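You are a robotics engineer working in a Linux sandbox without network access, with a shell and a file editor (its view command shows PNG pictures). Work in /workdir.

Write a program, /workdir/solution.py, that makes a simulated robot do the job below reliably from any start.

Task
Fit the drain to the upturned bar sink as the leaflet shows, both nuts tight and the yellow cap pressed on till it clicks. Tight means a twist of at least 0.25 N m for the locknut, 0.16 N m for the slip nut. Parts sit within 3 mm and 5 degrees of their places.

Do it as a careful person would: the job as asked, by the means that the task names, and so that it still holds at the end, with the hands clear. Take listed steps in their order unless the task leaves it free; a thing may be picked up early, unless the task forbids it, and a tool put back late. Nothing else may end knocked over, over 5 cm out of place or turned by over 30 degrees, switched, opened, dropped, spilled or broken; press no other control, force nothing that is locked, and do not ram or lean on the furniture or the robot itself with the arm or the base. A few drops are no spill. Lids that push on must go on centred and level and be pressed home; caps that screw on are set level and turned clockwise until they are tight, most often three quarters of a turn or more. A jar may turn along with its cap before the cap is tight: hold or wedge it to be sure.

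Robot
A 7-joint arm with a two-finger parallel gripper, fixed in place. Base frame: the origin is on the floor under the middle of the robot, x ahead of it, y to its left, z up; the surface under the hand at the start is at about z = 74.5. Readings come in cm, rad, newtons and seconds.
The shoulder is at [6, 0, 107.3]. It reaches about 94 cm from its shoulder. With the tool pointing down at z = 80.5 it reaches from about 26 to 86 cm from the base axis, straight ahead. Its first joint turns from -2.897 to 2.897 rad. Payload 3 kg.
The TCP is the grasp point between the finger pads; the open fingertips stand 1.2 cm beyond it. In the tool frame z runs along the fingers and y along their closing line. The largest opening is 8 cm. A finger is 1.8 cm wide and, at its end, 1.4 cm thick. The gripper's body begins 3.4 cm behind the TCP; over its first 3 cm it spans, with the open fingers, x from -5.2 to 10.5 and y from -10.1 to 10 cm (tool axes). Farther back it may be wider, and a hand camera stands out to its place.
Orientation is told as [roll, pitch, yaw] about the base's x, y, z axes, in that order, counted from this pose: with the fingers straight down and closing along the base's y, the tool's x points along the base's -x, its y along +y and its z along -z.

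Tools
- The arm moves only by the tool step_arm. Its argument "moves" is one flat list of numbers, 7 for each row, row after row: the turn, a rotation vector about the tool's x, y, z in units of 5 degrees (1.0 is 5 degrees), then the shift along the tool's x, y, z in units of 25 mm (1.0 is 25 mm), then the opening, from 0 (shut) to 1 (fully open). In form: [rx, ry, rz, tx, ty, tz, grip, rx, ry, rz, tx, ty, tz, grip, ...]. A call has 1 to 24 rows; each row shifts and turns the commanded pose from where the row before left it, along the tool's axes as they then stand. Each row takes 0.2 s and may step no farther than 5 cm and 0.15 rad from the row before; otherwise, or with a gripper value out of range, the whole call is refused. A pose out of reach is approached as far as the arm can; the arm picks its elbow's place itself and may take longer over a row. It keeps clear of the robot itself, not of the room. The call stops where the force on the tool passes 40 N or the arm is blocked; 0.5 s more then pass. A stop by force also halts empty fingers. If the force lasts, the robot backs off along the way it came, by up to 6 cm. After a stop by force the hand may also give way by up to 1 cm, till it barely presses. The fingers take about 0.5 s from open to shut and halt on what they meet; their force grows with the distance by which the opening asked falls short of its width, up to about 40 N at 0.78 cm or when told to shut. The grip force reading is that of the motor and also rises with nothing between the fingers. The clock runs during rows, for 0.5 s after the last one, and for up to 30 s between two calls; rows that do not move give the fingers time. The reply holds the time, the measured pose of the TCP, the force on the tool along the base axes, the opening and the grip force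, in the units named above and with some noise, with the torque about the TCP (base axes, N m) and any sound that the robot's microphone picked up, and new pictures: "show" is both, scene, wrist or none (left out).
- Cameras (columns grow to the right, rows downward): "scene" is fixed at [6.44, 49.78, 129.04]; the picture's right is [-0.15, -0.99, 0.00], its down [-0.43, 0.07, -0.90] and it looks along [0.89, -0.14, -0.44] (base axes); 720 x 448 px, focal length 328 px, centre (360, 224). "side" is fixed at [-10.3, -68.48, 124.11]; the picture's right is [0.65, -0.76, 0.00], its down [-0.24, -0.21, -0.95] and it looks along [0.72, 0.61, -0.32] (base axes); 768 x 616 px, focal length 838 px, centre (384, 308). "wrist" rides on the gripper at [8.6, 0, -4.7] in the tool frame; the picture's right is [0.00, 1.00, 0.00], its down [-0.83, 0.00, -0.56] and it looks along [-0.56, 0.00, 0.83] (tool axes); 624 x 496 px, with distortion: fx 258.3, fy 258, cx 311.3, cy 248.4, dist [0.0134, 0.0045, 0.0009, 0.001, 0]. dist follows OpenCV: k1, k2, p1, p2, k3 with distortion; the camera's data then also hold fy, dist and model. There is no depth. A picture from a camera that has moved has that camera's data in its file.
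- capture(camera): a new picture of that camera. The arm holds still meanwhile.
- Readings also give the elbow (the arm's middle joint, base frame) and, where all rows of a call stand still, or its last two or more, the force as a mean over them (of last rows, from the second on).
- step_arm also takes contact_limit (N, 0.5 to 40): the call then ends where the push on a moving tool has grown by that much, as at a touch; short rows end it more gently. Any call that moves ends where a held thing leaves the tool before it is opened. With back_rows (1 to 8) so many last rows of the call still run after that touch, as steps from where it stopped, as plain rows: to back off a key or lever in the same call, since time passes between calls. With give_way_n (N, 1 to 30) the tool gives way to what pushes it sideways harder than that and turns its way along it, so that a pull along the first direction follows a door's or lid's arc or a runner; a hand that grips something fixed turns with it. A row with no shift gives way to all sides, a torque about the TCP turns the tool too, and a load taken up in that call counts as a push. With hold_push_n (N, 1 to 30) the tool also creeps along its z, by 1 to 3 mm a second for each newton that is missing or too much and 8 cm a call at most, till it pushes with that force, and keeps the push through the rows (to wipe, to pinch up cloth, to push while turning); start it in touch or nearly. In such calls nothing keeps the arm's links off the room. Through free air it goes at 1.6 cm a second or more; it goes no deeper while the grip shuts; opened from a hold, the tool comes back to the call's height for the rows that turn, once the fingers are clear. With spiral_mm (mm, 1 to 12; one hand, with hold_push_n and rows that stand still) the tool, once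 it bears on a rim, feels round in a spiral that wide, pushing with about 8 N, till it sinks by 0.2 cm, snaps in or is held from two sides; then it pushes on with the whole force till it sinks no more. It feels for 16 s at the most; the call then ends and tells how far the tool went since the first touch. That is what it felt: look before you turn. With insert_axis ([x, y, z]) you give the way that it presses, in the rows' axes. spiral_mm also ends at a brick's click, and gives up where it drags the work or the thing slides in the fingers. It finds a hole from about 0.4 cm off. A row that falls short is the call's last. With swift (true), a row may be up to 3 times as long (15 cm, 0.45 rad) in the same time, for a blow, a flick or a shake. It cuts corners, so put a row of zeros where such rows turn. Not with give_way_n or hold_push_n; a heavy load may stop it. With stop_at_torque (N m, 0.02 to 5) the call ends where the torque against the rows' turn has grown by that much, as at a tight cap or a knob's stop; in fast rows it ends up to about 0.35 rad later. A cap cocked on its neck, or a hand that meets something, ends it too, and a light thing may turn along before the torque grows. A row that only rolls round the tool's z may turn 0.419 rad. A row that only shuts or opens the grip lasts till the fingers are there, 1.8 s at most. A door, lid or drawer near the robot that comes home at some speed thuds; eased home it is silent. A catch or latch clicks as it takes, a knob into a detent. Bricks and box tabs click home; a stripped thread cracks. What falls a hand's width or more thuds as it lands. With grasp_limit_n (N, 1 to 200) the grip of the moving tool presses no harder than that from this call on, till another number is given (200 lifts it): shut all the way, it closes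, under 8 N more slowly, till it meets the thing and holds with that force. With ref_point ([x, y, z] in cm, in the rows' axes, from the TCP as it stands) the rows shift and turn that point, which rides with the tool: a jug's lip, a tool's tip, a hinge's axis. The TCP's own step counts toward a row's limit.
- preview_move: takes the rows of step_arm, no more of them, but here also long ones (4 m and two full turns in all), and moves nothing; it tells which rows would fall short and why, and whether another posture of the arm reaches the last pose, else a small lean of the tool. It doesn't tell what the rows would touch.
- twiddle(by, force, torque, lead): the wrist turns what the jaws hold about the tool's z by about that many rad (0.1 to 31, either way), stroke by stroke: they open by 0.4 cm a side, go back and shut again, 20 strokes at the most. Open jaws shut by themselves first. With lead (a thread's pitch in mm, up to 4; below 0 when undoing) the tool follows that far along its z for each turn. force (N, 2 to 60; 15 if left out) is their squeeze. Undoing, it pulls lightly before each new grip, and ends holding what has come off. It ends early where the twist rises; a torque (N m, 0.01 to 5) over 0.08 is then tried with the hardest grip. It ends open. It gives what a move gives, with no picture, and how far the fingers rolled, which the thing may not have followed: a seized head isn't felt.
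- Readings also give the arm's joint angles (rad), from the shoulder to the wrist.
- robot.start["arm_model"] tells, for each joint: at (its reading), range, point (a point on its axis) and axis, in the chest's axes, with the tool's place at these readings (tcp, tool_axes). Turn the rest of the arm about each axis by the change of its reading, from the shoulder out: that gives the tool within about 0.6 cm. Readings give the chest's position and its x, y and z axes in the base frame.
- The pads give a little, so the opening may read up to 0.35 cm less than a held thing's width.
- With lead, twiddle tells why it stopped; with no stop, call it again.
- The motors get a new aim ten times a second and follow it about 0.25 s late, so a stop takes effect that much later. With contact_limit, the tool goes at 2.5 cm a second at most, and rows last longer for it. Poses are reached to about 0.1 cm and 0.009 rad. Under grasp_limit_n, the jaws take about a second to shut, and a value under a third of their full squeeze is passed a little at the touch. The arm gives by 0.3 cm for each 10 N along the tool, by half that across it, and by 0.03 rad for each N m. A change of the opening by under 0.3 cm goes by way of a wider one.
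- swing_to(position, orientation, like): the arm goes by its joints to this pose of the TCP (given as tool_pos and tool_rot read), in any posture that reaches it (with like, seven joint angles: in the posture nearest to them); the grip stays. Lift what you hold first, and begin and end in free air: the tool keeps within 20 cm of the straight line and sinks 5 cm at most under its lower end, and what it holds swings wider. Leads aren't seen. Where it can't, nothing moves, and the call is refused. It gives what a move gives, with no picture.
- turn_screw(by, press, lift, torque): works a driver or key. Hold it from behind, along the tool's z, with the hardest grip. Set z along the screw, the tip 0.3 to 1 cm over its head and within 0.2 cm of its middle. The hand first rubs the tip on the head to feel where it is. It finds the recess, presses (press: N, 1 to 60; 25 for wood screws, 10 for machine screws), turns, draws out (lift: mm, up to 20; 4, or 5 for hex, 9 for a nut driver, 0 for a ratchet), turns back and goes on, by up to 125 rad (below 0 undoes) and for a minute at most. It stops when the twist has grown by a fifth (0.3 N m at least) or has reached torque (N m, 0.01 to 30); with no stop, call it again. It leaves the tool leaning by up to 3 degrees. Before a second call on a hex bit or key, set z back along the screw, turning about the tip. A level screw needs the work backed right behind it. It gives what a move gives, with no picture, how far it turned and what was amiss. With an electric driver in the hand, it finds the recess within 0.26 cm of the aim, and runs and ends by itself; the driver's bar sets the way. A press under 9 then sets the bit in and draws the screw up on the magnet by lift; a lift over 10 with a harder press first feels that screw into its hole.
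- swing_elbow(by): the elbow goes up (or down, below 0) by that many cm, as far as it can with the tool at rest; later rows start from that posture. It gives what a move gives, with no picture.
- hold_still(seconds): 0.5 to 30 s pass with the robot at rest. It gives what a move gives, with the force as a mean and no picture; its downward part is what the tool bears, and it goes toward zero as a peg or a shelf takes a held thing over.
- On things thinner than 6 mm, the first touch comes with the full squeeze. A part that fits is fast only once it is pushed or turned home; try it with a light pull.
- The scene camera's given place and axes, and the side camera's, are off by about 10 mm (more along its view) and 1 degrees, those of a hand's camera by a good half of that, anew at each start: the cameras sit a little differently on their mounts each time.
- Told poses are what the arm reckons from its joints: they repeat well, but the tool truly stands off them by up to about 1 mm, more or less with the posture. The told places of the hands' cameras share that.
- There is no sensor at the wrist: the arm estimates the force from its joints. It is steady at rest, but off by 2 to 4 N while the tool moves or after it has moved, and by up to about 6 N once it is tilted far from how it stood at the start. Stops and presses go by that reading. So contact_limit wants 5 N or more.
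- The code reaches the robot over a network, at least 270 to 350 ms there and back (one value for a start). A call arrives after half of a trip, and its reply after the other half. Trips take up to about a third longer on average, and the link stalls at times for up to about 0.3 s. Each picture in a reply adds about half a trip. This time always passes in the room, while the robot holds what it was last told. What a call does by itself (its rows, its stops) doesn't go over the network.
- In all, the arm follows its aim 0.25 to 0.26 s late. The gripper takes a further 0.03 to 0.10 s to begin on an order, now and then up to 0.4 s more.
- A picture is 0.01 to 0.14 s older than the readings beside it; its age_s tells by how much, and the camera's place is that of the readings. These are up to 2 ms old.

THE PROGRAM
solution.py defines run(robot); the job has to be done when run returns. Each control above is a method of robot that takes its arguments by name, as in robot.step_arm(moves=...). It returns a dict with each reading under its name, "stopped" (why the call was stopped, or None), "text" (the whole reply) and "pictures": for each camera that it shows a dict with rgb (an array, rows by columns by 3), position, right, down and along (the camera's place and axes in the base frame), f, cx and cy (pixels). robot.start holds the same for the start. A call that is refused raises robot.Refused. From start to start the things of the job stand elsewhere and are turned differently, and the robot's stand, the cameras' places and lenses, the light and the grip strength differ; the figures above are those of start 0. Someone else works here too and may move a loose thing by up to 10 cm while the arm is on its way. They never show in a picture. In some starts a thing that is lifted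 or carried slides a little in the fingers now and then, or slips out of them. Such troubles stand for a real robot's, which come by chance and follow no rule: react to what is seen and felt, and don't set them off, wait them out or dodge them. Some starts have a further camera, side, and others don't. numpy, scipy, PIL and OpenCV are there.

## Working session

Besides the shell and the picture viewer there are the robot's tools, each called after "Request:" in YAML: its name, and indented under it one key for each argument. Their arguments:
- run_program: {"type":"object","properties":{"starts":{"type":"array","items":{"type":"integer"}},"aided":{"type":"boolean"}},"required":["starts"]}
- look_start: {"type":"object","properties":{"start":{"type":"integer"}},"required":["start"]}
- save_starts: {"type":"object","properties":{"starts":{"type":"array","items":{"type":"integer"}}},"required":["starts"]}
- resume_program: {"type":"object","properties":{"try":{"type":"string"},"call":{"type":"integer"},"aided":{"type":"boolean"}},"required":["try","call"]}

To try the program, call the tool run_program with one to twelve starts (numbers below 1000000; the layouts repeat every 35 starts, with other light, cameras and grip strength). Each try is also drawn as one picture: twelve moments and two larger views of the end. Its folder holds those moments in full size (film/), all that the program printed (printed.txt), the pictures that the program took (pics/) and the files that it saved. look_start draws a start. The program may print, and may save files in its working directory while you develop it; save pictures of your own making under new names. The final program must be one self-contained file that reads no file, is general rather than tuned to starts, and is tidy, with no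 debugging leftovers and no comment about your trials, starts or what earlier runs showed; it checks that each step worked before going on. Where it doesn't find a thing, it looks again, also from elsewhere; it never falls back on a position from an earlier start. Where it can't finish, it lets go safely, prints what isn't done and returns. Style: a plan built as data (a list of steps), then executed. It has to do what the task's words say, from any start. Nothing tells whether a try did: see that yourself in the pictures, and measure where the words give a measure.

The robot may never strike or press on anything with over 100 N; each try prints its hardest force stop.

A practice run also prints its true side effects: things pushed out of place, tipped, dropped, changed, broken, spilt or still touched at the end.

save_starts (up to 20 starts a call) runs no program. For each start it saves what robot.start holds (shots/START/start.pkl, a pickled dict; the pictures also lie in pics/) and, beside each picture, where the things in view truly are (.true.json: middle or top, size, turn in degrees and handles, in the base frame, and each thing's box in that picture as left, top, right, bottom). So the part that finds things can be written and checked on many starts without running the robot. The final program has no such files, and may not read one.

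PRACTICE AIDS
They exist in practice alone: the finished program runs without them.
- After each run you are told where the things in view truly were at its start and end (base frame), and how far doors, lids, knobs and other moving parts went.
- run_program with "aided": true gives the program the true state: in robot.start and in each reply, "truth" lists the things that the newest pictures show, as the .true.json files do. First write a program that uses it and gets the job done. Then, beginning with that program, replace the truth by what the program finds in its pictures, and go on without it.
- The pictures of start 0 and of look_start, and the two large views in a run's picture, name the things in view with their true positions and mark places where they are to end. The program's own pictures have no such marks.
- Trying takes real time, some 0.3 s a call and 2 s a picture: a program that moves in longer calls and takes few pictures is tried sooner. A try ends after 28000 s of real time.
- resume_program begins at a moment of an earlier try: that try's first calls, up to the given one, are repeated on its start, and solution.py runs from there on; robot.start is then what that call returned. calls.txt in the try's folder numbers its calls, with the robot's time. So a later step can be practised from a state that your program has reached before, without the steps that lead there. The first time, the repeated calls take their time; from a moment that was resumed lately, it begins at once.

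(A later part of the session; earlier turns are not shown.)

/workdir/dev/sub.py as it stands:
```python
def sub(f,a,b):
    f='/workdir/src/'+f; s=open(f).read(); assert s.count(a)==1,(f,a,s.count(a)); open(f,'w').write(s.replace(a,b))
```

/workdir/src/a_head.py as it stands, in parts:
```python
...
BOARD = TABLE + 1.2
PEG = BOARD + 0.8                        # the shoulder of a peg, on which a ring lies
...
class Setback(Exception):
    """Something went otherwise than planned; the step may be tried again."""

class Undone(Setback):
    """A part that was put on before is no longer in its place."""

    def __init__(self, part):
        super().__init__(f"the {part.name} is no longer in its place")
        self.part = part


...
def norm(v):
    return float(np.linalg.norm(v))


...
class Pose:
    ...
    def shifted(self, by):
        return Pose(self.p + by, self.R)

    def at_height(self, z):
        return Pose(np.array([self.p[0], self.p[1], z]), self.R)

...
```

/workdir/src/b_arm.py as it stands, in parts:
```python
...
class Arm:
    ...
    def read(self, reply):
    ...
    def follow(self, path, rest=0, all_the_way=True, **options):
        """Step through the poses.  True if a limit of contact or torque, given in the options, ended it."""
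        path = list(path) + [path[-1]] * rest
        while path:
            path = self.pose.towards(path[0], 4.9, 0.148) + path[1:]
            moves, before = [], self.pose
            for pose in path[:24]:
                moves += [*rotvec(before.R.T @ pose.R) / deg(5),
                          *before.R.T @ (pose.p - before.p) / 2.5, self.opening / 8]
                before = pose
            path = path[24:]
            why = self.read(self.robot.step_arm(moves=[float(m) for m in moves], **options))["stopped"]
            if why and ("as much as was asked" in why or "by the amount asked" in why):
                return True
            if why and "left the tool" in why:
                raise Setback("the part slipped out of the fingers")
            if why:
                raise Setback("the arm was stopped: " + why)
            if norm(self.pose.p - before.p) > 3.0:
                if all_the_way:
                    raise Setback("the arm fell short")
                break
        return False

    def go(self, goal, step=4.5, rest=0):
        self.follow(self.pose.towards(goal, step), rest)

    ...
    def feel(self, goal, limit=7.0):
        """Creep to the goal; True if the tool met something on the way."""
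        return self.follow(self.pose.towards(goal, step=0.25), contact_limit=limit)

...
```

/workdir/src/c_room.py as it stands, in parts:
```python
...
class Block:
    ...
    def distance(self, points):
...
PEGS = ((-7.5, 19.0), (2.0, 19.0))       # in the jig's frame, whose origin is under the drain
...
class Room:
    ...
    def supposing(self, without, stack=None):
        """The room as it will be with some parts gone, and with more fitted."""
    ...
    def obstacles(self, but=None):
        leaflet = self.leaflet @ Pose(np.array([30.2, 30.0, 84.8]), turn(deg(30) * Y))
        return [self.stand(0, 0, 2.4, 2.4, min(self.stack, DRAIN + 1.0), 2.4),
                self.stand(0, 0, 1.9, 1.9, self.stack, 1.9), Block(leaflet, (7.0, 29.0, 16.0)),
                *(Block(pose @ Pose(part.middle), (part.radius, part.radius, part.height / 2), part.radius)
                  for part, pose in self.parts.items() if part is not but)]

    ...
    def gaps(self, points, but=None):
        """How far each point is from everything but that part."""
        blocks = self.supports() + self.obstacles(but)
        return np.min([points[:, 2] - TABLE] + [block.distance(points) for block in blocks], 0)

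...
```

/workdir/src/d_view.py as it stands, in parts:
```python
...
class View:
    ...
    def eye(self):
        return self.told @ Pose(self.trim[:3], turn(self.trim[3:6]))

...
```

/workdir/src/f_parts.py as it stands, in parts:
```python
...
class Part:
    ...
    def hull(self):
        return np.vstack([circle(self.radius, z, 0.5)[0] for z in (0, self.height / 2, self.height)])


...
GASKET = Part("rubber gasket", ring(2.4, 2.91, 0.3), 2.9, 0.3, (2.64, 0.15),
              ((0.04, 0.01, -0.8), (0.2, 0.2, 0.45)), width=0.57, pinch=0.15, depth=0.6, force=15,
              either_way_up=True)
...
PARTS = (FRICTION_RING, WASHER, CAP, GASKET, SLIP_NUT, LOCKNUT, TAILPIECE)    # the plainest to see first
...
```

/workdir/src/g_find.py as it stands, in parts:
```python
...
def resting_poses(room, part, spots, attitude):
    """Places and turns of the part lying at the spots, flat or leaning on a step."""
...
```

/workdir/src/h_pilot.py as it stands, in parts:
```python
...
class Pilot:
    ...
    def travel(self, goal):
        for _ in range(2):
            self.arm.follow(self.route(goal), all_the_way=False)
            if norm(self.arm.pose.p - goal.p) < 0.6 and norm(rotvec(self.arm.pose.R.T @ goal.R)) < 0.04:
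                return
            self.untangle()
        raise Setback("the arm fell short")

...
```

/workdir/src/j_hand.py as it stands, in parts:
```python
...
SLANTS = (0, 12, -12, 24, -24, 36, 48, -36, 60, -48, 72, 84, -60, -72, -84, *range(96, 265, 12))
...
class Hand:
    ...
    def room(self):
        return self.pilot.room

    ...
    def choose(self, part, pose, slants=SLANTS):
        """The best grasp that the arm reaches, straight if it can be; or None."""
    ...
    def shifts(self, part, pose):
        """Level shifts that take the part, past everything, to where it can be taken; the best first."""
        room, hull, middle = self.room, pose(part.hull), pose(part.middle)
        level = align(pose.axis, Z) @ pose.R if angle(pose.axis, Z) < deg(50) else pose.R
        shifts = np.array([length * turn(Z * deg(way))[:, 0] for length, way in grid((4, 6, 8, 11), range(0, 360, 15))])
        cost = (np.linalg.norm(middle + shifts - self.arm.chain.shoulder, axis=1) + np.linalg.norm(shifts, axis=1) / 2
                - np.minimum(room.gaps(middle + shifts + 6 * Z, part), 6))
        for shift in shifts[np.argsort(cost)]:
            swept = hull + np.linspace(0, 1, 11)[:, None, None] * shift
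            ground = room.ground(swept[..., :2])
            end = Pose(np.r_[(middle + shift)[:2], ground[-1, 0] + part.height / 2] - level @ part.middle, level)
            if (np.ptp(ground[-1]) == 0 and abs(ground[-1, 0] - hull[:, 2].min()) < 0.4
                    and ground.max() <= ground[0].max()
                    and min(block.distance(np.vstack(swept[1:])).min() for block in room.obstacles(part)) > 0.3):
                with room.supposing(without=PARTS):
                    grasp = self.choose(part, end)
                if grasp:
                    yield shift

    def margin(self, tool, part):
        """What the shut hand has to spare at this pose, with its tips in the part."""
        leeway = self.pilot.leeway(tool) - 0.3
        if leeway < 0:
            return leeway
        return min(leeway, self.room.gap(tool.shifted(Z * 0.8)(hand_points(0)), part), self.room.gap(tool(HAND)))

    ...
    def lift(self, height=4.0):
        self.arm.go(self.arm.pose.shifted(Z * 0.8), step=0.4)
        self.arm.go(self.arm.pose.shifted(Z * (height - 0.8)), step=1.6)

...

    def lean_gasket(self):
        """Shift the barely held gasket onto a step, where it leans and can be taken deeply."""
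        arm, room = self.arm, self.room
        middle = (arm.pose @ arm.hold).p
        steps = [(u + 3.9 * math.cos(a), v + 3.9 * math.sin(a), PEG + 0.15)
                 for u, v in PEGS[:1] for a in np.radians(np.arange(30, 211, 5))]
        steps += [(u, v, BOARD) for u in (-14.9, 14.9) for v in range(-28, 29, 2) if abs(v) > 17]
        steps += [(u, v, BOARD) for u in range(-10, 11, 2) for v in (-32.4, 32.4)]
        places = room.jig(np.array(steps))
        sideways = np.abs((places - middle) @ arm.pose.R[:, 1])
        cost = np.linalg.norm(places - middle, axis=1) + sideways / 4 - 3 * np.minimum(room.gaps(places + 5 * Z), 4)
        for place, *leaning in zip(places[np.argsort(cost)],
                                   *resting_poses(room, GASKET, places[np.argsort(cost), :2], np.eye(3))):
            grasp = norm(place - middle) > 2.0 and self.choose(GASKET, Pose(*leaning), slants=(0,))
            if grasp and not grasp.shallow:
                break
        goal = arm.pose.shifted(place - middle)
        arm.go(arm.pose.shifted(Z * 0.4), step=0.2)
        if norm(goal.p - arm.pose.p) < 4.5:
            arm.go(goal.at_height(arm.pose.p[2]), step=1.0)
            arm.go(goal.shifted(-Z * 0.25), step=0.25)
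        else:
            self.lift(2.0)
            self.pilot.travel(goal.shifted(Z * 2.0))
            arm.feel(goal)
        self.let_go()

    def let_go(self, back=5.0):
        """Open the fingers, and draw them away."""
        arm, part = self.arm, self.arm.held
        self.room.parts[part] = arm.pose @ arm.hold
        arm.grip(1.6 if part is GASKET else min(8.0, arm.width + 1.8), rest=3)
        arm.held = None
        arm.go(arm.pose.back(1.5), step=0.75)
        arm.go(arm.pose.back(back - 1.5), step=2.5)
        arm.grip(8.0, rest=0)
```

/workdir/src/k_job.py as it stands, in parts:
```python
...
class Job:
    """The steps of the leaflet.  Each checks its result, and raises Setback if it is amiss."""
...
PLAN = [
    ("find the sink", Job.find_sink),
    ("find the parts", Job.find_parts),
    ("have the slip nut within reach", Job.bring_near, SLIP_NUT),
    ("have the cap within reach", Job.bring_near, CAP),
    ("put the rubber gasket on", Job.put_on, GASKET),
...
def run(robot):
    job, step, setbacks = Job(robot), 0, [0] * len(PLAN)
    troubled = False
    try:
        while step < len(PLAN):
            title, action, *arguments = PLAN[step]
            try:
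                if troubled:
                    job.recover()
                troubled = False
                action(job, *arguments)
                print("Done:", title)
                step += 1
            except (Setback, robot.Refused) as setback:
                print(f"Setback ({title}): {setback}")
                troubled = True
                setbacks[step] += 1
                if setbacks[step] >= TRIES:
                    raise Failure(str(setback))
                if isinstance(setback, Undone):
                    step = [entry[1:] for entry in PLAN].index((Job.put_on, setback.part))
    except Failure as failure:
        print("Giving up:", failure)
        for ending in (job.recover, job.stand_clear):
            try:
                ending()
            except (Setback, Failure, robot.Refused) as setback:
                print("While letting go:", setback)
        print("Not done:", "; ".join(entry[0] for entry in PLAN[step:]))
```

```bash
cd /workdir/dev; python3 - <<'E'
from sub import sub
s=open('../src/j_hand.py').read()
a=s.index('        for shift in shifts[np.argsort(cost)]:'); b=s.index('    def margin(self')
s=s[:a]+'''        ends = []
        for shift in shifts[np.argsort(cost)]:
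            swept = hull + np.linspace(0, 1, 11)[:, None, None] * shift
            ground = room.ground(swept[..., :2])
            if (np.ptp(ground[-1]) == 0 and abs(ground[-1, 0] - hull[:, 2].min()) < 0.4
                    and ground.max() <= ground[0].max()
                    and min(block.distance(np.vstack(swept[1:])).min() for block in room.obstacles(part)) > 0.3):
                ends.append((shift, np.r_[(middle + shift)[:2], ground[-1, 0] + part.height / 2]))
        for slants in (SLANTS[:3], SLANTS):
            for shift, end in ends:
                with room.supposing(without=PARTS):
                    grasp = self.choose(part, Pose(end - level @ part.middle, level), slants)
                if grasp:
                    yield shift

'''+s[b:]
open('../src/j_hand.py','w').write(s)
sub('k_job.py','''    job, step, setbacks = Job(robot), 0, [0] * len(PLAN)
''','''    job, step, setbacks = Job(robot), 0, [0] * len(PLAN)
    troubles = (Setback, robot.Refused, ValueError, cv2.error)      # the last two: a picture that makes no sense
''')
sub('k_job.py','except (Setback, robot.Refused) as setback:','except troubles as setback:')
sub('k_job.py','except (Setback, Failure, robot.Refused) as setback:','except (Failure, *troubles) as setback:')
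E
cd ..; W=400 dev/mk 8 4:2 && dev/build
```

```text
4:2 <locknut [13. 13. 77.] t15> slip/24 laid [ -2. -18.] t0 gasks gask fric slide [10. 18.] lock/12 laid [-0. 26.] t0 lock wash tail slip cap | 640s pics 69 noik 0 cpu 42
8  slide [  9. -18.] tail/36 laid [-10. -26.] t0 slip/48 laid [-18. -18.] t12 cap/-12 laid [ -4. -18.] t0 . | 738s pics 75 noik 0 cpu 47
1968 solution.py
```

Request:
run_program:
  starts: [43,50,52,54,56,57,58,59]
  aided: true

```text
start 43: the program ran to its end; ended at 1246 s after 533 calls; force stops 0; side effects: none; picture: runs/040_start43/film.png
truly, at the start (base frame, cm): rubber gasket middle [37.1, 61.2, 76.6], turned -45.0 degrees; friction ring middle [43.8, 67.9, 76.6], turned -45.0 degrees; flanged washer middle [76.9, 32.7, 76.3], turned 62.0 degrees; tailpiece middle [85.0, 41.3, 79.9], turned -172.0 degrees; locknut middle [32.8, 72.7, 76.2], turned 145.0 degrees; slip nut middle [76.9, 50.8, 76.6], turned 38.0 degrees; test cap middle [65.3, 40.3, 76.5], turned 145.0 degrees
truly, at the end (base frame, cm): rubber gasket middle [55.9, 53.0, 86.6], turned -48.0 degrees; friction ring middle [55.9, 53.0, 86.9], turned -48.0 degrees; flanged washer middle [56.0, 53.1, 90.5], turned 63.0 degrees; tailpiece middle [56.0, 53.1, 94.4], turned -128.0 degrees; locknut middle [56.0, 53.1, 87.5], turned 138.0 degrees; slip nut middle [56.0, 53.1, 89.9], turned -127.0 degrees; test cap middle [56.0, 53.1, 98.2], turned 145.0 degrees; bar sink middle [56.0, 53.1, 82.9], turned -48.0 degrees
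truly, parts that move: blue mailer right front ear turns from 90 (shut) to 0 (open) degrees: -0 at the start, -0 to -0 on the way, -0 at the end; blue mailer left front ear turns from 90 (shut) to 0 (open) degrees: -0 at the start, -0 to -0 on the way, -0 at the end; blue mailer front wall turns from 90 (shut) to 0 (open) degrees: 0 at the start, 0 to 0 on the way, 0 at the end

start 50: the program ran to its end; ended at 1020 s after 434 calls; force stops 1, the hardest at 40 N; side effects: none; picture: runs/040_start50/film.png
truly, at the start (base frame, cm): rubber gasket middle [59.5, 12.0, 76.6], turned -90.0 degrees; friction ring middle [69.0, 12.0, 76.6], turned -90.0 degrees; flanged washer middle [66.5, -23.5, 76.3], turned 1.0 degrees; tailpiece middle [49.1, -26.7, 78.7], turned 45.0 degrees; locknut middle [70.8, 21.0, 76.2], turned 167.0 degrees; slip nut middle [75.4, -28.9, 76.6], turned -12.0 degrees; test cap middle [70.5, -40.3, 75.3], turned 33.0 degrees
truly, at the end (base frame, cm): rubber gasket middle [67.5, -6.5, 86.6], turned -92.0 degrees; flanged washer middle [67.5, -6.5, 90.5], turned -1.0 degrees; tailpiece middle [67.5, -6.5, 94.4], turned 73.0 degrees; locknut middle [67.4, -6.5, 87.5], turned 152.0 degrees; slip nut middle [67.4, -6.5, 89.9], turned -3.0 degrees; test cap middle [67.5, -6.5, 98.2], turned 33.0 degrees; bar sink middle [67.4, -6.5, 82.9], turned -94.0 degrees; sink jig board middle [67.4, -6.5, 75.7], turned -91.0 degrees
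Setback (put the rubber gasket on): the arm was stopped: stopped in row 1: the force on the tool passed its limit at 40 N (the readings are from after the stop); the commanded pose is now the measured one
Setback (put the locknut on): the part slipped out of the fingers

start 52: the program ran to its end; ended at 1144 s after 509 calls; force stops 0; side effects: none; picture: runs/040_start52/film.png
truly, at the start (base frame, cm): rubber gasket middle [59.5, 17.0, 76.6], turned -90.0 degrees; friction ring middle [69.0, 17.0, 76.6], turned -90.0 degrees; flanged washer middle [63.9, -27.3, 76.3], turned 39.0 degrees; tailpiece middle [77.4, -23.3, 79.9], turned 149.0 degrees; locknut middle [56.2, 27.0, 76.2], turned 7.0 degrees; slip nut middle [78.7, -31.6, 76.6], turned -166.0 degrees; test cap middle [59.0, -19.9, 76.5], turned 54.0 degrees
truly, at the end (base frame, cm): rubber gasket middle [67.0, -2.0, 86.6], turned -58.0 degrees; flanged washer middle [67.1, -2.0, 90.5], turned 67.0 degrees; tailpiece middle [67.1, -2.0, 94.4], turned 148.0 degrees; locknut middle [67.0, -2.0, 87.5], turned -10.0 degrees; slip nut middle [67.0, -2.0, 89.9], turned -167.0 degrees; test cap middle [67.1, -2.0, 98.3], turned 54.0 degrees; bar sink middle [67.0, -2.0, 82.9], turned -93.0 degrees; sink jig board middle [67.0, -2.0, 75.7], turned -90.0 degrees
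Setback (put the rubber gasket on): the part slipped out of the fingers

start 54: the program ran to its end; ended at 1178 s after 514 calls; force stops 0; side effects: none; picture: runs/040_start54/film.png
truly, at the start (base frame, cm): rubber gasket middle [33.6, 57.6, 76.6], turned -45.0 degrees; friction ring middle [40.3, 64.3, 76.6], turned -45.0 degrees; flanged washer middle [44.2, 35.4, 75.1], turned 73.0 degrees; tailpiece middle [73.8, 32.0, 79.9], turned 131.0 degrees; locknut middle [25.2, 64.1, 76.2], turned 148.0 degrees; slip nut middle [78.7, 37.5, 76.6], turned -40.0 degrees; test cap middle [60.7, 31.4, 76.5], turned 46.0 degrees
truly, at the end (base frame, cm): rubber gasket middle [52.4, 49.8, 86.6], turned -55.0 degrees; friction ring middle [52.5, 49.8, 86.9], turned -50.0 degrees; flanged washer middle [52.4, 49.9, 90.5], turned 71.0 degrees; tailpiece middle [52.3, 49.9, 94.4], turned 131.0 degrees; locknut middle [52.4, 49.9, 87.5], turned 139.0 degrees; slip nut middle [52.4, 49.9, 89.9], turned -26.0 degrees; test cap middle [52.3, 49.9, 98.2], turned 48.0 degrees; bar sink middle [52.4, 49.9, 82.9], turned -49.0 degrees
truly, parts that move: blue mailer front wall turns from 90 (shut) to 0 (open) degrees: 0 at the start, 0 to 0 on the way, 0 at the end

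start 56: the program ran to its end; ended at 1023 s after 464 calls; force stops 0; side effects: none; picture: runs/040_start56/film.png
truly, at the start (base frame, cm): rubber gasket middle [54.5, 12.0, 76.6], turned -90.0 degrees; friction ring middle [64.0, 12.0, 76.6], turned -90.0 degrees; flanged washer middle [57.2, -27.3, 76.3], turned -70.0 degrees; tailpiece middle [46.2, -31.4, 78.7], turned -109.0 degrees; locknut middle [56.9, 32.6, 75.0], turned -135.0 degrees; slip nut middle [64.6, -26.5, 76.6], turned -167.0 degrees; test cap middle [43.8, -17.7, 75.3], turned 70.0 degrees; bar sink middle [62.0, -7.0, 82.9], turned -90.0 degrees
truly, at the end (base frame, cm): rubber gasket middle [61.9, -7.0, 86.6], turned -92.0 degrees; flanged washer middle [62.0, -7.0, 90.5], turned -40.0 degrees; tailpiece middle [62.0, -7.0, 94.4], turned -80.0 degrees; locknut middle [62.0, -7.0, 87.5], turned -162.0 degrees; slip nut middle [62.0, -7.0, 89.9], turned -168.0 degrees; test cap middle [62.0, -7.0, 98.2], turned 69.0 degrees; bar sink middle [62.0, -7.0, 82.9], turned -93.0 degrees; sink jig board middle [62.0, -7.0, 75.7], turned -90.0 degrees

start 57: the program ran to its end; ended at 1012 s after 449 calls; force stops 0; side effects: none; picture: runs/040_start57/film.png
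truly, at the start (base frame, cm): rubber gasket middle [33.6, 57.6, 76.6], turned -45.0 degrees; friction ring middle [40.3, 64.3, 76.6], turned -45.0 degrees; flanged washer middle [46.7, 28.3, 75.1], turned -18.0 degrees; tailpiece middle [58.1, 33.4, 79.9], turned 58.0 degrees; locknut middle [22.8, 62.7, 76.1], turned -161.0 degrees; slip nut middle [40.7, 37.1, 75.4], turned 17.0 degrees; test cap middle [63.9, 38.3, 76.5], turned 95.0 degrees
truly, at the end (base frame, cm): rubber gasket middle [52.2, 49.5, 86.6], turned -45.0 degrees; friction ring middle [52.2, 49.6, 86.9], turned -50.0 degrees; flanged washer middle [52.2, 49.5, 90.5], turned -19.0 degrees; tailpiece middle [52.3, 49.6, 94.4], turned 57.0 degrees; locknut middle [52.2, 49.5, 87.5], turned -176.0 degrees; slip nut middle [52.2, 49.5, 89.9], turned 14.0 degrees; test cap middle [52.3, 49.6, 98.2], turned 95.0 degrees; bar sink middle [52.2, 49.5, 82.9], turned -48.0 degrees

start 58: the program ran to its end; ended at 1042 s after 458 calls; force stops 0; side effects: none; picture: runs/040_start58/film.png
truly, at the start (base frame, cm): rubber gasket middle [59.5, 12.0, 76.6], turned -90.0 degrees; friction ring middle [69.0, 12.0, 76.6], turned -90.0 degrees; flanged washer middle [50.3, -42.0, 75.1], turned -83.0 degrees; tailpiece middle [73.4, -37.5, 79.9], turned -110.0 degrees; locknut middle [71.5, 20.6, 76.2], turned -23.0 degrees; slip nut middle [49.5, -12.0, 75.4], turned 165.0 degrees; test cap middle [78.4, -25.3, 76.5], turned -80.0 degrees
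truly, at the end (base frame, cm): rubber gasket middle [67.1, -6.7, 86.6], turned -90.0 degrees; flanged washer middle [67.1, -6.8, 90.5], turned -85.0 degrees; tailpiece middle [67.1, -6.8, 94.4], turned -110.0 degrees; locknut middle [67.1, -6.8, 87.5], turned -42.0 degrees; slip nut middle [67.1, -6.8, 89.9], turned 165.0 degrees; test cap middle [67.1, -6.8, 98.3], turned -104.0 degrees; bar sink middle [67.1, -6.8, 82.9], turned -93.0 degrees; sink jig board middle [67.1, -6.8, 75.7], turned -90.0 degrees
truly, parts that move: blue mailer left front ear turns from 90 (shut) to 0 (open) degrees: -0 at the start, -0 to -0 on the way, -0 at the end; blue mailer front wall turns from 90 (shut) to 0 (open) degrees: 0 at the start, 0 to 0 on the way, 0 at the end

start 59: the program ran to its end; ended at 1085 s after 488 calls; force stops 0; side effects: none; picture: runs/040_start59/film.png
truly, at the start (base frame, cm): rubber gasket middle [33.6, 64.7, 76.6], turned -45.0 degrees; flanged washer middle [66.1, 47.2, 76.3], turned 78.0 degrees; tailpiece middle [42.6, 41.8, 78.7], turned 80.0 degrees; locknut middle [27.4, 74.5, 76.2], turned -151.0 degrees; slip nut middle [61.5, 28.7, 76.6], turned -78.0 degrees; test cap middle [79.9, 41.2, 76.5], turned -124.0 degrees
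truly, at the end (base frame, cm): rubber gasket middle [52.4, 56.7, 86.6], turned -40.0 degrees; flanged washer middle [52.4, 56.7, 90.5], turned 77.0 degrees; tailpiece middle [52.4, 56.7, 94.4], turned 80.0 degrees; locknut middle [52.4, 56.7, 87.5], turned -159.0 degrees; slip nut middle [52.4, 56.7, 89.9], turned -50.0 degrees; test cap middle [52.4, 56.8, 98.3], turned -109.0 degrees; bar sink middle [52.4, 56.7, 82.9], turned -48.0 degrees
truly, parts that move: blue mailer right front ear turns from 90 (shut) to 0 (open) degrees: -0 at the start, -0 to -0 on the way, -0 at the end
Setback (put the rubber gasket on): the part slipped out of the fingers
```

```bash
cd /workdir; dev/brief runs/040_start*; for d in runs/040_start*; do echo $d $(grep twists $d/out.txt | sed 's/.*mean \([-0-9.]*\) \[\(.*\)\] grip \(.*\)/\1(\3)/') $(grep -c LINKGAP $d/out.txt); done; for s in 50 52 59; do grep -B9 -A3 -m1 "Setback (put the rubber" runs/040_start$s/out.txt | grep -v "sink q" | cut -c1-150; echo; done
```

```text
040_start43 fin.sink:16 fin.part:12 hav.slip:77(? tail/36 nut/48) hav.cap:24 put.rubb:53 put.fric:31 put.lock:31 tig.lock:23 put.flan:32 sta.tail:26 put.slip:39(? nut) tig.slip:120 put.cap:32 pre.clic:16 tak.clea:1 END sim 1246 s, cpu 158 s, pics 91
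040_start50 fin.sink:16 fin.part:13 put.rubb:70(gask/0.0s !the_arm_was_stopped:_stopped gask/0.0s gask/0.0) put.fric:32 put.lock:25(lock !the_part_slipped_out_of_the_) tig.lock:20 put.flan:33 sta.tail:29 put.slip:29 tig.slip:117 put.cap:28 pre.clic:21 tak.clea:1 END sim 1020 s, cpu 104 s, pics 70
040_start52 fin.sink:18 fin.part:13 put.rubb:107(gask/0.0s !the_part_slipped_out_of_the_ ? ? gask/0.0s gask/0.0) hav.gask:17 put.fric:32 put.lock:27 tig.lock:24 put.flan:27 sta.tail:32 put.slip:32 tig.slip:137 put.cap:31 pre.clic:11 tak.clea:1 END sim 1144 s, cpu 149 s, pics 83
040_start54 fin.sink:16 fin.part:12 hav.slip:52(tail nut/12) put.rubb:50 hav.gask:19 put.fric:31 put.lock:30 tig.lock:23 put.flan:54(wash/-12 wash) sta.tail:29 put.slip:30 tig.slip:118 put.cap:28 pre.clic:21 tak.clea:1 END sim 1178 s, cpu 122 s, pics 84
040_start56 fin.sink:18 fin.part:13 put.rubb:55 hav.gask:19 put.fric:34 put.lock:32 tig.lock:23 put.flan:32 sta.tail:32 put.slip:33 tig.slip:119 put.cap:33 pre.clic:19 tak.clea:2 END sim 1023 s, cpu 104 s, pics 71
040_start57 fin.sink:16 fin.part:12 put.rubb:54 hav.gask:15 put.fric:33 put.lock:29 tig.lock:23 put.flan:28 sta.tail:32 put.slip:32 tig.slip:122 put.cap:31 pre.clic:21 tak.clea:1 END sim 1012 s, cpu 105 s, pics 70
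040_start58 fin.sink:16 fin.part:13 hav.cap:22 put.rubb:54 hav.gask:16 put.fric:31 put.lock:30 tig.lock:22 put.flan:30 sta.tail:28 put.slip:31 tig.slip:119 put.cap:33 pre.clic:12 tak.clea:1 END sim 1042 s, cpu 103 s, pics 74
040_start59 fin.sink:16 fin.part:12 hav.cap:24 put.rubb:89(gask/0.0s !the_part_slipped_out_of_the_ ? gask/0.0s gask/0.0) hav.gask:15 put.fric:29 put.lock:33 tig.lock:23 put.flan:32 sta.tail:24 put.slip:31 tig.slip:126 put.cap:33 tak.clea:1 END sim 1085 s, cpu 108 s, pics 78
runs/040_start43 -0.03(0.1) -0.02(22.4) 0.08(21.6) 0.42(21.8) 11
runs/040_start50 -0.09(0.0) -0.07(25.8) -0.08(25.2) 0.32(24.6) 3
runs/040_start52 -0.12(0.0) -0.07(23.3) -0.05(22.7) -0.10(22.5) 0.04(23.8) 0.17(25.0) 0
runs/040_start54 -0.08(0.1) 0.02(25.6) -0.06(25.0) 0.26(21.7) 0
runs/040_start56 0.16(0.1) 0.20(20.5) 0.29(20.6) 0.39(21.0) 0
runs/040_start57 0.39(0.1) 0.39(22.3) 0.43(22.9) 0.61(22.6) 0
runs/040_start58 -0.13(0.0) -0.12(20.2) -0.00(19.2) 0.32(19.8) 2
runs/040_start59 -0.25(0.0) -0.23(21.9) -0.09(23.8) -0.05(24.0) 0
[29] ## Done: find the parts
[29] ## Done: have the slip nut within reach
[29] ## Done: have the cap within reach
[34] inspect rubber gasket q 0.75 [59.49, 11.95, 76.68] tilt 0.0 ERR [-0.01, -0.05, 0.08] truetilt 0
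[34] take rubber gasket [61.31, 13.78, 77.82] slant 0.0 shallow True open 1.4 tooltilt 0
[36]   . step_ [61.29, 13.76, 82.81] F [0.0, -0.1, -0.2] Tz 0.01 w 1.39
[42] recheck q 0.76 [61.31, 13.76, 77.83]
[43]   . step_ [61.39, 13.71, 77.93] F [0.1, 1.3, 1.2] Tz -0.01 w 1.39 TOUCH
[45]   . step_ [61.34, 13.67, 77.95] F [0.6, -0.1, 0.5] Tz -0.03 w 0.64 stopped in row 1: the force on the tool passed its limit at 40 N (the readings
[45] ## Setback (put the rubber gasket on): the arm was stopped: stopped in row 1: the force on the tool passed its limit at 40 N (the readings are fr
[49]   . step_ [61.38, 13.69, 81.94] F [0.4, -0.3, 0.2] Tz 0.01 w 8.0
[53] inspect rubber gasket q 0.77 [59.48, 11.84, 76.63] tilt 0.5 ERR [-0.02, -0.06, 0.03] truetilt 0
[53] take rubber gasket [57.0, 12.5, 77.79] slant 0.0 shallow True open 1.4 tooltilt 0

[31] ## Done: have the slip nut within reach
[31] ## Done: have the cap within reach
[36] inspect rubber gasket q 0.68 [59.47, 17.0, 76.56] tilt 2.6 ERR [-0.03, 0.0, -0.04] truetilt 0
[36] take rubber gasket [61.25, 18.79, 77.89] slant 0.0 shallow True open 1.4 tooltilt 3
[38]   . step_ [61.1, 18.63, 82.9] F [-0.9, 0.8, 0.4] Tz -0.16 w 1.37
[41] recheck q 0.70 [61.24, 18.83, 77.89]
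[42]   . step_ [61.27, 18.81, 77.89] F [0.8, 0.6, 2.0] Tz 0.08 w 1.37 TOUCH
[44]   . step_ [61.28, 18.8, 77.87] F [0.7, -1.3, 2.6] Tz 0.11 w 0.58
[46]   . step_ [58.71, 21.56, 78.23] F [0.3, -0.6, 0.4] Tz 0.06 w 0.34 stopped in row 4: the held thing left the tool; the commanded pose is now the m
[46] ## Setback (put the rubber gasket on): the part slipped out of the fingers
[52] let go rubber gasket foot [49.13, 18.05, 74.42]
[53]   . step_ [50.99, 19.82, 75.79] F [-0.8, 0.3, 1.3] Tz 0.27 w 1.63
[56]   . step_ [50.99, 19.81, 80.71] F [0.6, 0.7, -0.4] Tz 0.02 w 7.99

[49]   . step_ [68.94, 36.71, 77.21] F [-1.9, -0.2, 2.0] Tz -0.02 w 5.58
[52]   . step_ [66.93, 36.1, 81.68] F [-1.9, -1.0, -0.6] Tz -0.09 w 7.99
[52] ## Done: have the cap within reach
[56] inspect rubber gasket q 0.83 [33.65, 64.75, 76.58] tilt 0.4 ERR [0.05, 0.05, -0.02] truetilt 0
[56] take rubber gasket [33.66, 67.33, 77.79] slant 0.0 shallow True open 1.4 tooltilt 0
[58]   . step_ [33.66, 67.32, 82.82] F [-0.1, -0.2, -1.0] Tz 0.1 w 1.36
[64] recheck q 0.85 [33.69, 67.34, 77.79]
[68]   . step_ [33.74, 67.43, 77.89] F [-1.2, -0.4, 2.8] Tz 0.03 w 0.57
[71]   . step_ [29.9, 67.39, 77.95] F [-2.4, -0.4, -1.2] Tz -0.05 w 0.44 stopped in row 2: the held thing left the tool; the commanded pose is now the
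[71] ## Setback (put the rubber gasket on): the part slipped out of the fingers
[78] let go rubber gasket foot [22.67, 60.92, 74.41]
[79]   . step_ [22.72, 63.49, 75.89] F [-0.9, 0.2, 0.2] Tz -0.02 w 1.64
[82]   . step_ [22.69, 63.44, 80.9] F [0.0, -0.5, -0.1] Tz 0.09 w 7.95
```

```bash
cd /workdir/dev; python3 - <<'E'
from sub import sub
s=open('../src/j_hand.py').read()
a=s.index('    def lean_gasket(self):'); b=s.index('    def let_go(self')
s=s[:a]+'''    def leaning_place(self, middle):
        """A step close by on which the gasket would lean so that it can be taken deeply."""
        room = self.room
        steps = [(u + 3.9 * math.cos(a), v + 3.9 * math.sin(a), PEG + 0.15)
                 for u, v in PEGS[:1] for a in np.radians(np.arange(30, 211, 5))]
        steps += [(u, v, BOARD) for u in (-14.9, 14.9) for v in range(-28, 29, 2) if abs(v) > 17]
        steps += [(u, v, BOARD) for u in range(-10, 11, 2) for v in (-32.4, 32.4)]
        places = room.jig(np.array(steps))
        cost = (np.linalg.norm(places - middle, axis=1) + np.abs((places - middle) @ self.arm.pose.R[:, 1]) / 4
                - 3 * np.minimum(room.gaps(places + 5 * Z), 4))
        places = places[np.argsort(cost)]
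        for place, *leaning in zip(places, *resting_poses(room, GASKET, places[:, :2], np.eye(3))):
            grasp = norm(place - middle) > 2.0 and self.choose(GASKET, Pose(*leaning), slants=(0,))
            if grasp and not grasp.shallow:
                return place
        return places[0]

    def lean_gasket(self):
        """Shift the barely held gasket onto a step; if it slips on the way, it is looked for there."""
        arm = self.arm
        middle = (arm.pose @ arm.hold).p
        goal = arm.pose.shifted(self.leaning_place(middle) - middle)
        with suppress(Slipped):
            arm.go(arm.pose.shifted(Z * 0.4), step=0.2)
            if norm(goal.p - arm.pose.p) < 4.5:
                arm.go(goal.at_height(arm.pose.p[2]), step=1.0)
                arm.go(goal.shifted(-Z * 0.25), step=0.25)
            else:
                self.lift(2.0)
                self.pilot.travel(goal.shifted(Z * 2.0))
                arm.feel(goal)
        self.let_go()

'''+s[b:]
open('../src/j_hand.py','w').write(s)
sub('a_head.py','''class Undone(Setback):''','''class Slipped(Setback):
    """What the fingers held has left them."""


class Undone(Setback):''')
sub('b_arm.py','raise Setback("the part slipped out of the fingers")','raise Slipped("the part slipped out of the fingers")')
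E
cd ..; grep -A22 -m1 "Setback (put the rubber" runs/040_start52/out.txt | grep -v "sink q" | cut -c1-170; echo; grep -B4 -A4 "Setback (put the lock" runs/040_start50/out.txt | cut -c1-170; echo; W=170 dev/sec 040_start43 "find the parts" "have the slip nut within reach" all | head -50
```

```text
[46] ## Setback (put the rubber gasket on): the part slipped out of the fingers
[52] let go rubber gasket foot [49.13, 18.05, 74.42]
[53]   . step_ [50.99, 19.82, 75.79] F [-0.8, 0.3, 1.3] Tz 0.27 w 1.63
[56]   . step_ [50.99, 19.81, 80.71] F [0.6, 0.7, -0.4] Tz 0.02 w 7.99
[57]   . step_ [50.99, 19.82, 80.72] F [0.8, 0.5, -0.4] Tz 0.04 w 7.99
[59] inspect rubber gasket q 0.03 NONE [49.68, 17.76, 74.49] tilt 7.1 ERR [-8.82, -0.44, -2.01] truetilt 14
[63] cands rubber gasket | 0.84/251 [58.48, 18.28, 76.36] tilt 12.5 ERR [-0.02, 0.08, -0.14] truetilt 14
[67] inspect rubber gasket q 0.79 [58.45, 18.28, 76.35] tilt 13.4 ERR [-0.05, 0.08, -0.15] truetilt 14
[67] slide rubber gasket [59.14, 17.49, 78.4] [0.2, -0.35, -0.91] pull [5.4, 5.4, 0.0]
[69]   . step_ [60.49, 18.79, 81.44] F [-0.8, 0.8, 1.8] Tz -0.04 w 0.0
[75]   . step_ [59.12, 17.46, 78.34] F [-0.7, 0.4, 2.6] Tz -0.18 w 0.0 TOUCH
[77]   . step_ [59.22, 17.64, 78.34] F [-0.5, 1.2, 5.4] Tz -0.05 w 0.0 TOUCH
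[79]   . step_ [59.29, 17.64, 82.22] F [-0.6, -0.3, 1.7] Tz -0.01 w 7.94
[83] inspect rubber gasket q 0.07 NONE [62.1, 22.42, 76.25] tilt 31.9 ERR [3.6, 4.22, -0.25] truetilt 14
[87] cands rubber gasket | 0.91/280 [58.52, 18.28, 76.21] tilt 12.5 ERR [0.02, 0.08, -0.29] truetilt 14
[91] inspect rubber gasket q 0.88 [58.53, 18.29, 76.4] tilt 13.8 ERR [0.03, 0.09, -0.1] truetilt 14
[91] take rubber gasket [60.11, 16.76, 78.28] slant 0.0 shallow True open 1.4 tooltilt 14
[93]   . step_ [59.28, 17.63, 83.05] F [0.4, 0.2, 0.3] Tz 0.11 w 1.37
[99] recheck q 0.90 [60.09, 16.76, 78.27]
[100]   . step_ [60.17, 16.76, 78.28] F [-1.1, -0.1, 1.3] Tz -0.13 w 1.37 TOUCH
[102]   . step_ [60.16, 16.76, 78.25] F [-1.2, -0.2, 0.9] Tz 0.04 w 0.58
[105] let go rubber gasket foot [57.3, 20.31, 76.46]
[106]   . step_ [58.95, 18.85, 78.48] F [1.1, -0.7, 0.6] Tz -0.03 w 1.56

[149] hold q 0.90 [-0.02, -0.04, 2.12] [-0.0, -0.0, -1.0] [67.0, -7.13, 92.68] tilt 0.5 ERR [-0.1, -0.13, 0.08] truetilt 1
[149] sink q 0.92 [66.95, -7.06, 86.12] [67.0, -7.0]
[149] aim q 0.92 [66.95, -7.06, 90.15]
[150]   . step_ [67.03, -7.05, 95.19] F [0.6, 0.4, -0.6] Tz -0.08 w 3.1 stopped in row 1: the held thing left the tool; the commanded pose is now the measured one
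[150] ## Setback (put the locknut on): the part slipped out of the fingers
[152]   . step_ [67.03, -7.05, 95.19] F [1.1, 0.9, -0.1] Tz -0.07 w 8.0
[154] sink q 0.91 [66.93, -7.07, 86.09] [67.0, -7.0]
[156] sink q 0.90 [66.96, -7.06, 86.09] [67.0, -7.0]
[156] inspect locknut q 0.83 [66.93, -7.08, 88.37] tilt 0.4 ERR [-0.07, -0.08, -0.03] truetilt 0

[28] ## Done: find the parts
[32] inspect slip nut q 0.75 [77.03, 50.77, 76.6] tilt 0.0 ERR [0.13, -0.03, -0.0] truetilt 0
[32] slide slip nut [77.22, 51.42, 78.82] [0.33, 0.48, -0.81] pull [-2.53, -4.37, 0.0]
[34]   . [76.63, 50.29, 81.77] F [-0.7, -1.1, 1.0] Tz -0.29 w 0.0
[35]   LINKGAP 7.3 [0.54, 1.33, 0.15, 0.83, 0.26, 0.41, -2.91]
[36]   LINKGAP 7.5 [0.54, 1.33, 0.16, 0.84, 0.26, 0.41, -2.92]
[37]   LINKGAP 7.3 [0.55, 1.34, 0.15, 0.81, 0.25, 0.43, -2.9]
[38]   LINKGAP 7.3 [0.55, 1.33, 0.15, 0.83, 0.25, 0.42, -2.9]
[39]   LINKGAP 7.4 [0.54, 1.33, 0.16, 0.83, 0.26, 0.41, -2.92]
[40]   LINKGAP 6.4 [0.54, 1.38, 0.16, 0.78, 0.25, 0.42, -2.91]
[41]   LINKGAP 7.5 [0.47, 1.2, 0.22, 1.12, 0.27, 0.26, -2.99]
[41]   . [75.6, 48.65, 79.05] F [-1.3, -0.3, 1.1] Tz -0.28 w 0.0 TOUCH
[43]   . [75.59, 48.61, 83.05] F [-1.8, -0.9, 1.8] Tz -0.34 w 8.0
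[45] inspect slip nut q 0.34 NONE [75.69, 48.28, 76.53] tilt 0.6 ERR [-0.31, -0.72, -0.07] truetilt 0
[49] cands slip nut | 0.75/127 [76.1, 48.94, 76.75] tilt 1.5 ERR [0.1, -0.06, 0.15] truetilt 0
[54] inspect slip nut q 0.83 [76.1, 48.93, 76.62] tilt 0.0 ERR [0.1, -0.07, 0.02] truetilt 0
[59] inspect tailpiece q 0.72 [85.08, 41.26, 79.95] tilt 0.0 ERR [0.08, -0.04, 0.05] truetilt 0
[59] take tailpiece [85.08, 41.26, 82.5] slant 36 shallow False open 5.3 tooltilt 36
[61]   . [82.49, 39.77, 86.55] F [-1.7, -1.1, 2.3] Tz -0.38 w 5.39
[67] recheck q 0.73 [85.07, 41.24, 82.52]
[69]   . [85.1, 41.2, 82.51] F [-1.1, -0.8, 1.3] Tz -0.33 w 3.16
[74] hold q 0.76 [-4.0, -0.01, 5.43] [0.59, 0.0, -0.81] [67.25, 27.66, 84.03] tilt 0.2 ERR [0.05, -0.04, 0.03] truetilt 0
[76] let go tailpiece foot [67.21, 27.58, 75.76]
[77]   . [67.23, 27.59, 82.51] F [-1.2, -0.9, 2.2] Tz -0.17 w 4.96
[80]   . [66.43, 24.7, 86.3] F [-1.2, -0.3, 1.9] Tz -0.38 w 7.97
[85] inspect slip nut q 0.86 [76.07, 48.93, 76.63] tilt 0.0 ERR [0.07, -0.07, 0.03] truetilt 0
[85] take slip nut [76.08, 48.13, 77.4] slant 48 shallow False open 7.0 tooltilt 48
[88]   . [76.2, 44.32, 80.79] F [-1.5, -0.7, 1.8] Tz -0.25 w 6.97
[92] recheck q 0.79 [76.09, 48.1, 77.41]
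[94]   . [76.08, 48.14, 77.47] F [-0.4, -0.8, 1.5] Tz -0.17 w 4.71
[99] hold q 0.71 [-0.77, -0.01, 1.73] [0.74, 0.0, -0.67] [56.1, 27.25, 79.84] tilt 11.7 ERR [0.1, -0.05, 0.04] truetilt 12
[100]   LINKGAP 7.3 [0.81, 0.65, -0.18, 2.0, -0.8, 0.77, -0.78]
[101]   LINKGAP 6.8 [0.81, 0.67, -0.18, 1.98, -0.79, 0.77, -0.76]
[101] let go slip nut foot [56.04, 27.53, 74.96]
[102]   LINKGAP 6.9 [0.81, 0.67, -0.18, 1.99, -0.8, 0.77, -0.76]
[102]   . [55.71, 27.83, 76.77] F [-3.6, -2.0, 3.0] Tz 0.01 w 6.48
[103]   LINKGAP 6.9 [0.82, 0.65, -0.17, 1.99, -0.78, 0.79, -0.77]
[105]   . [54.3, 30.47, 80.71] F [-0.2, -0.8, 0.2] Tz -0.09 w 8.0
[105] ## Done: have the slip nut within reach
```

```bash
cd /workdir; dev/build
```

```text
1978 solution.py
```

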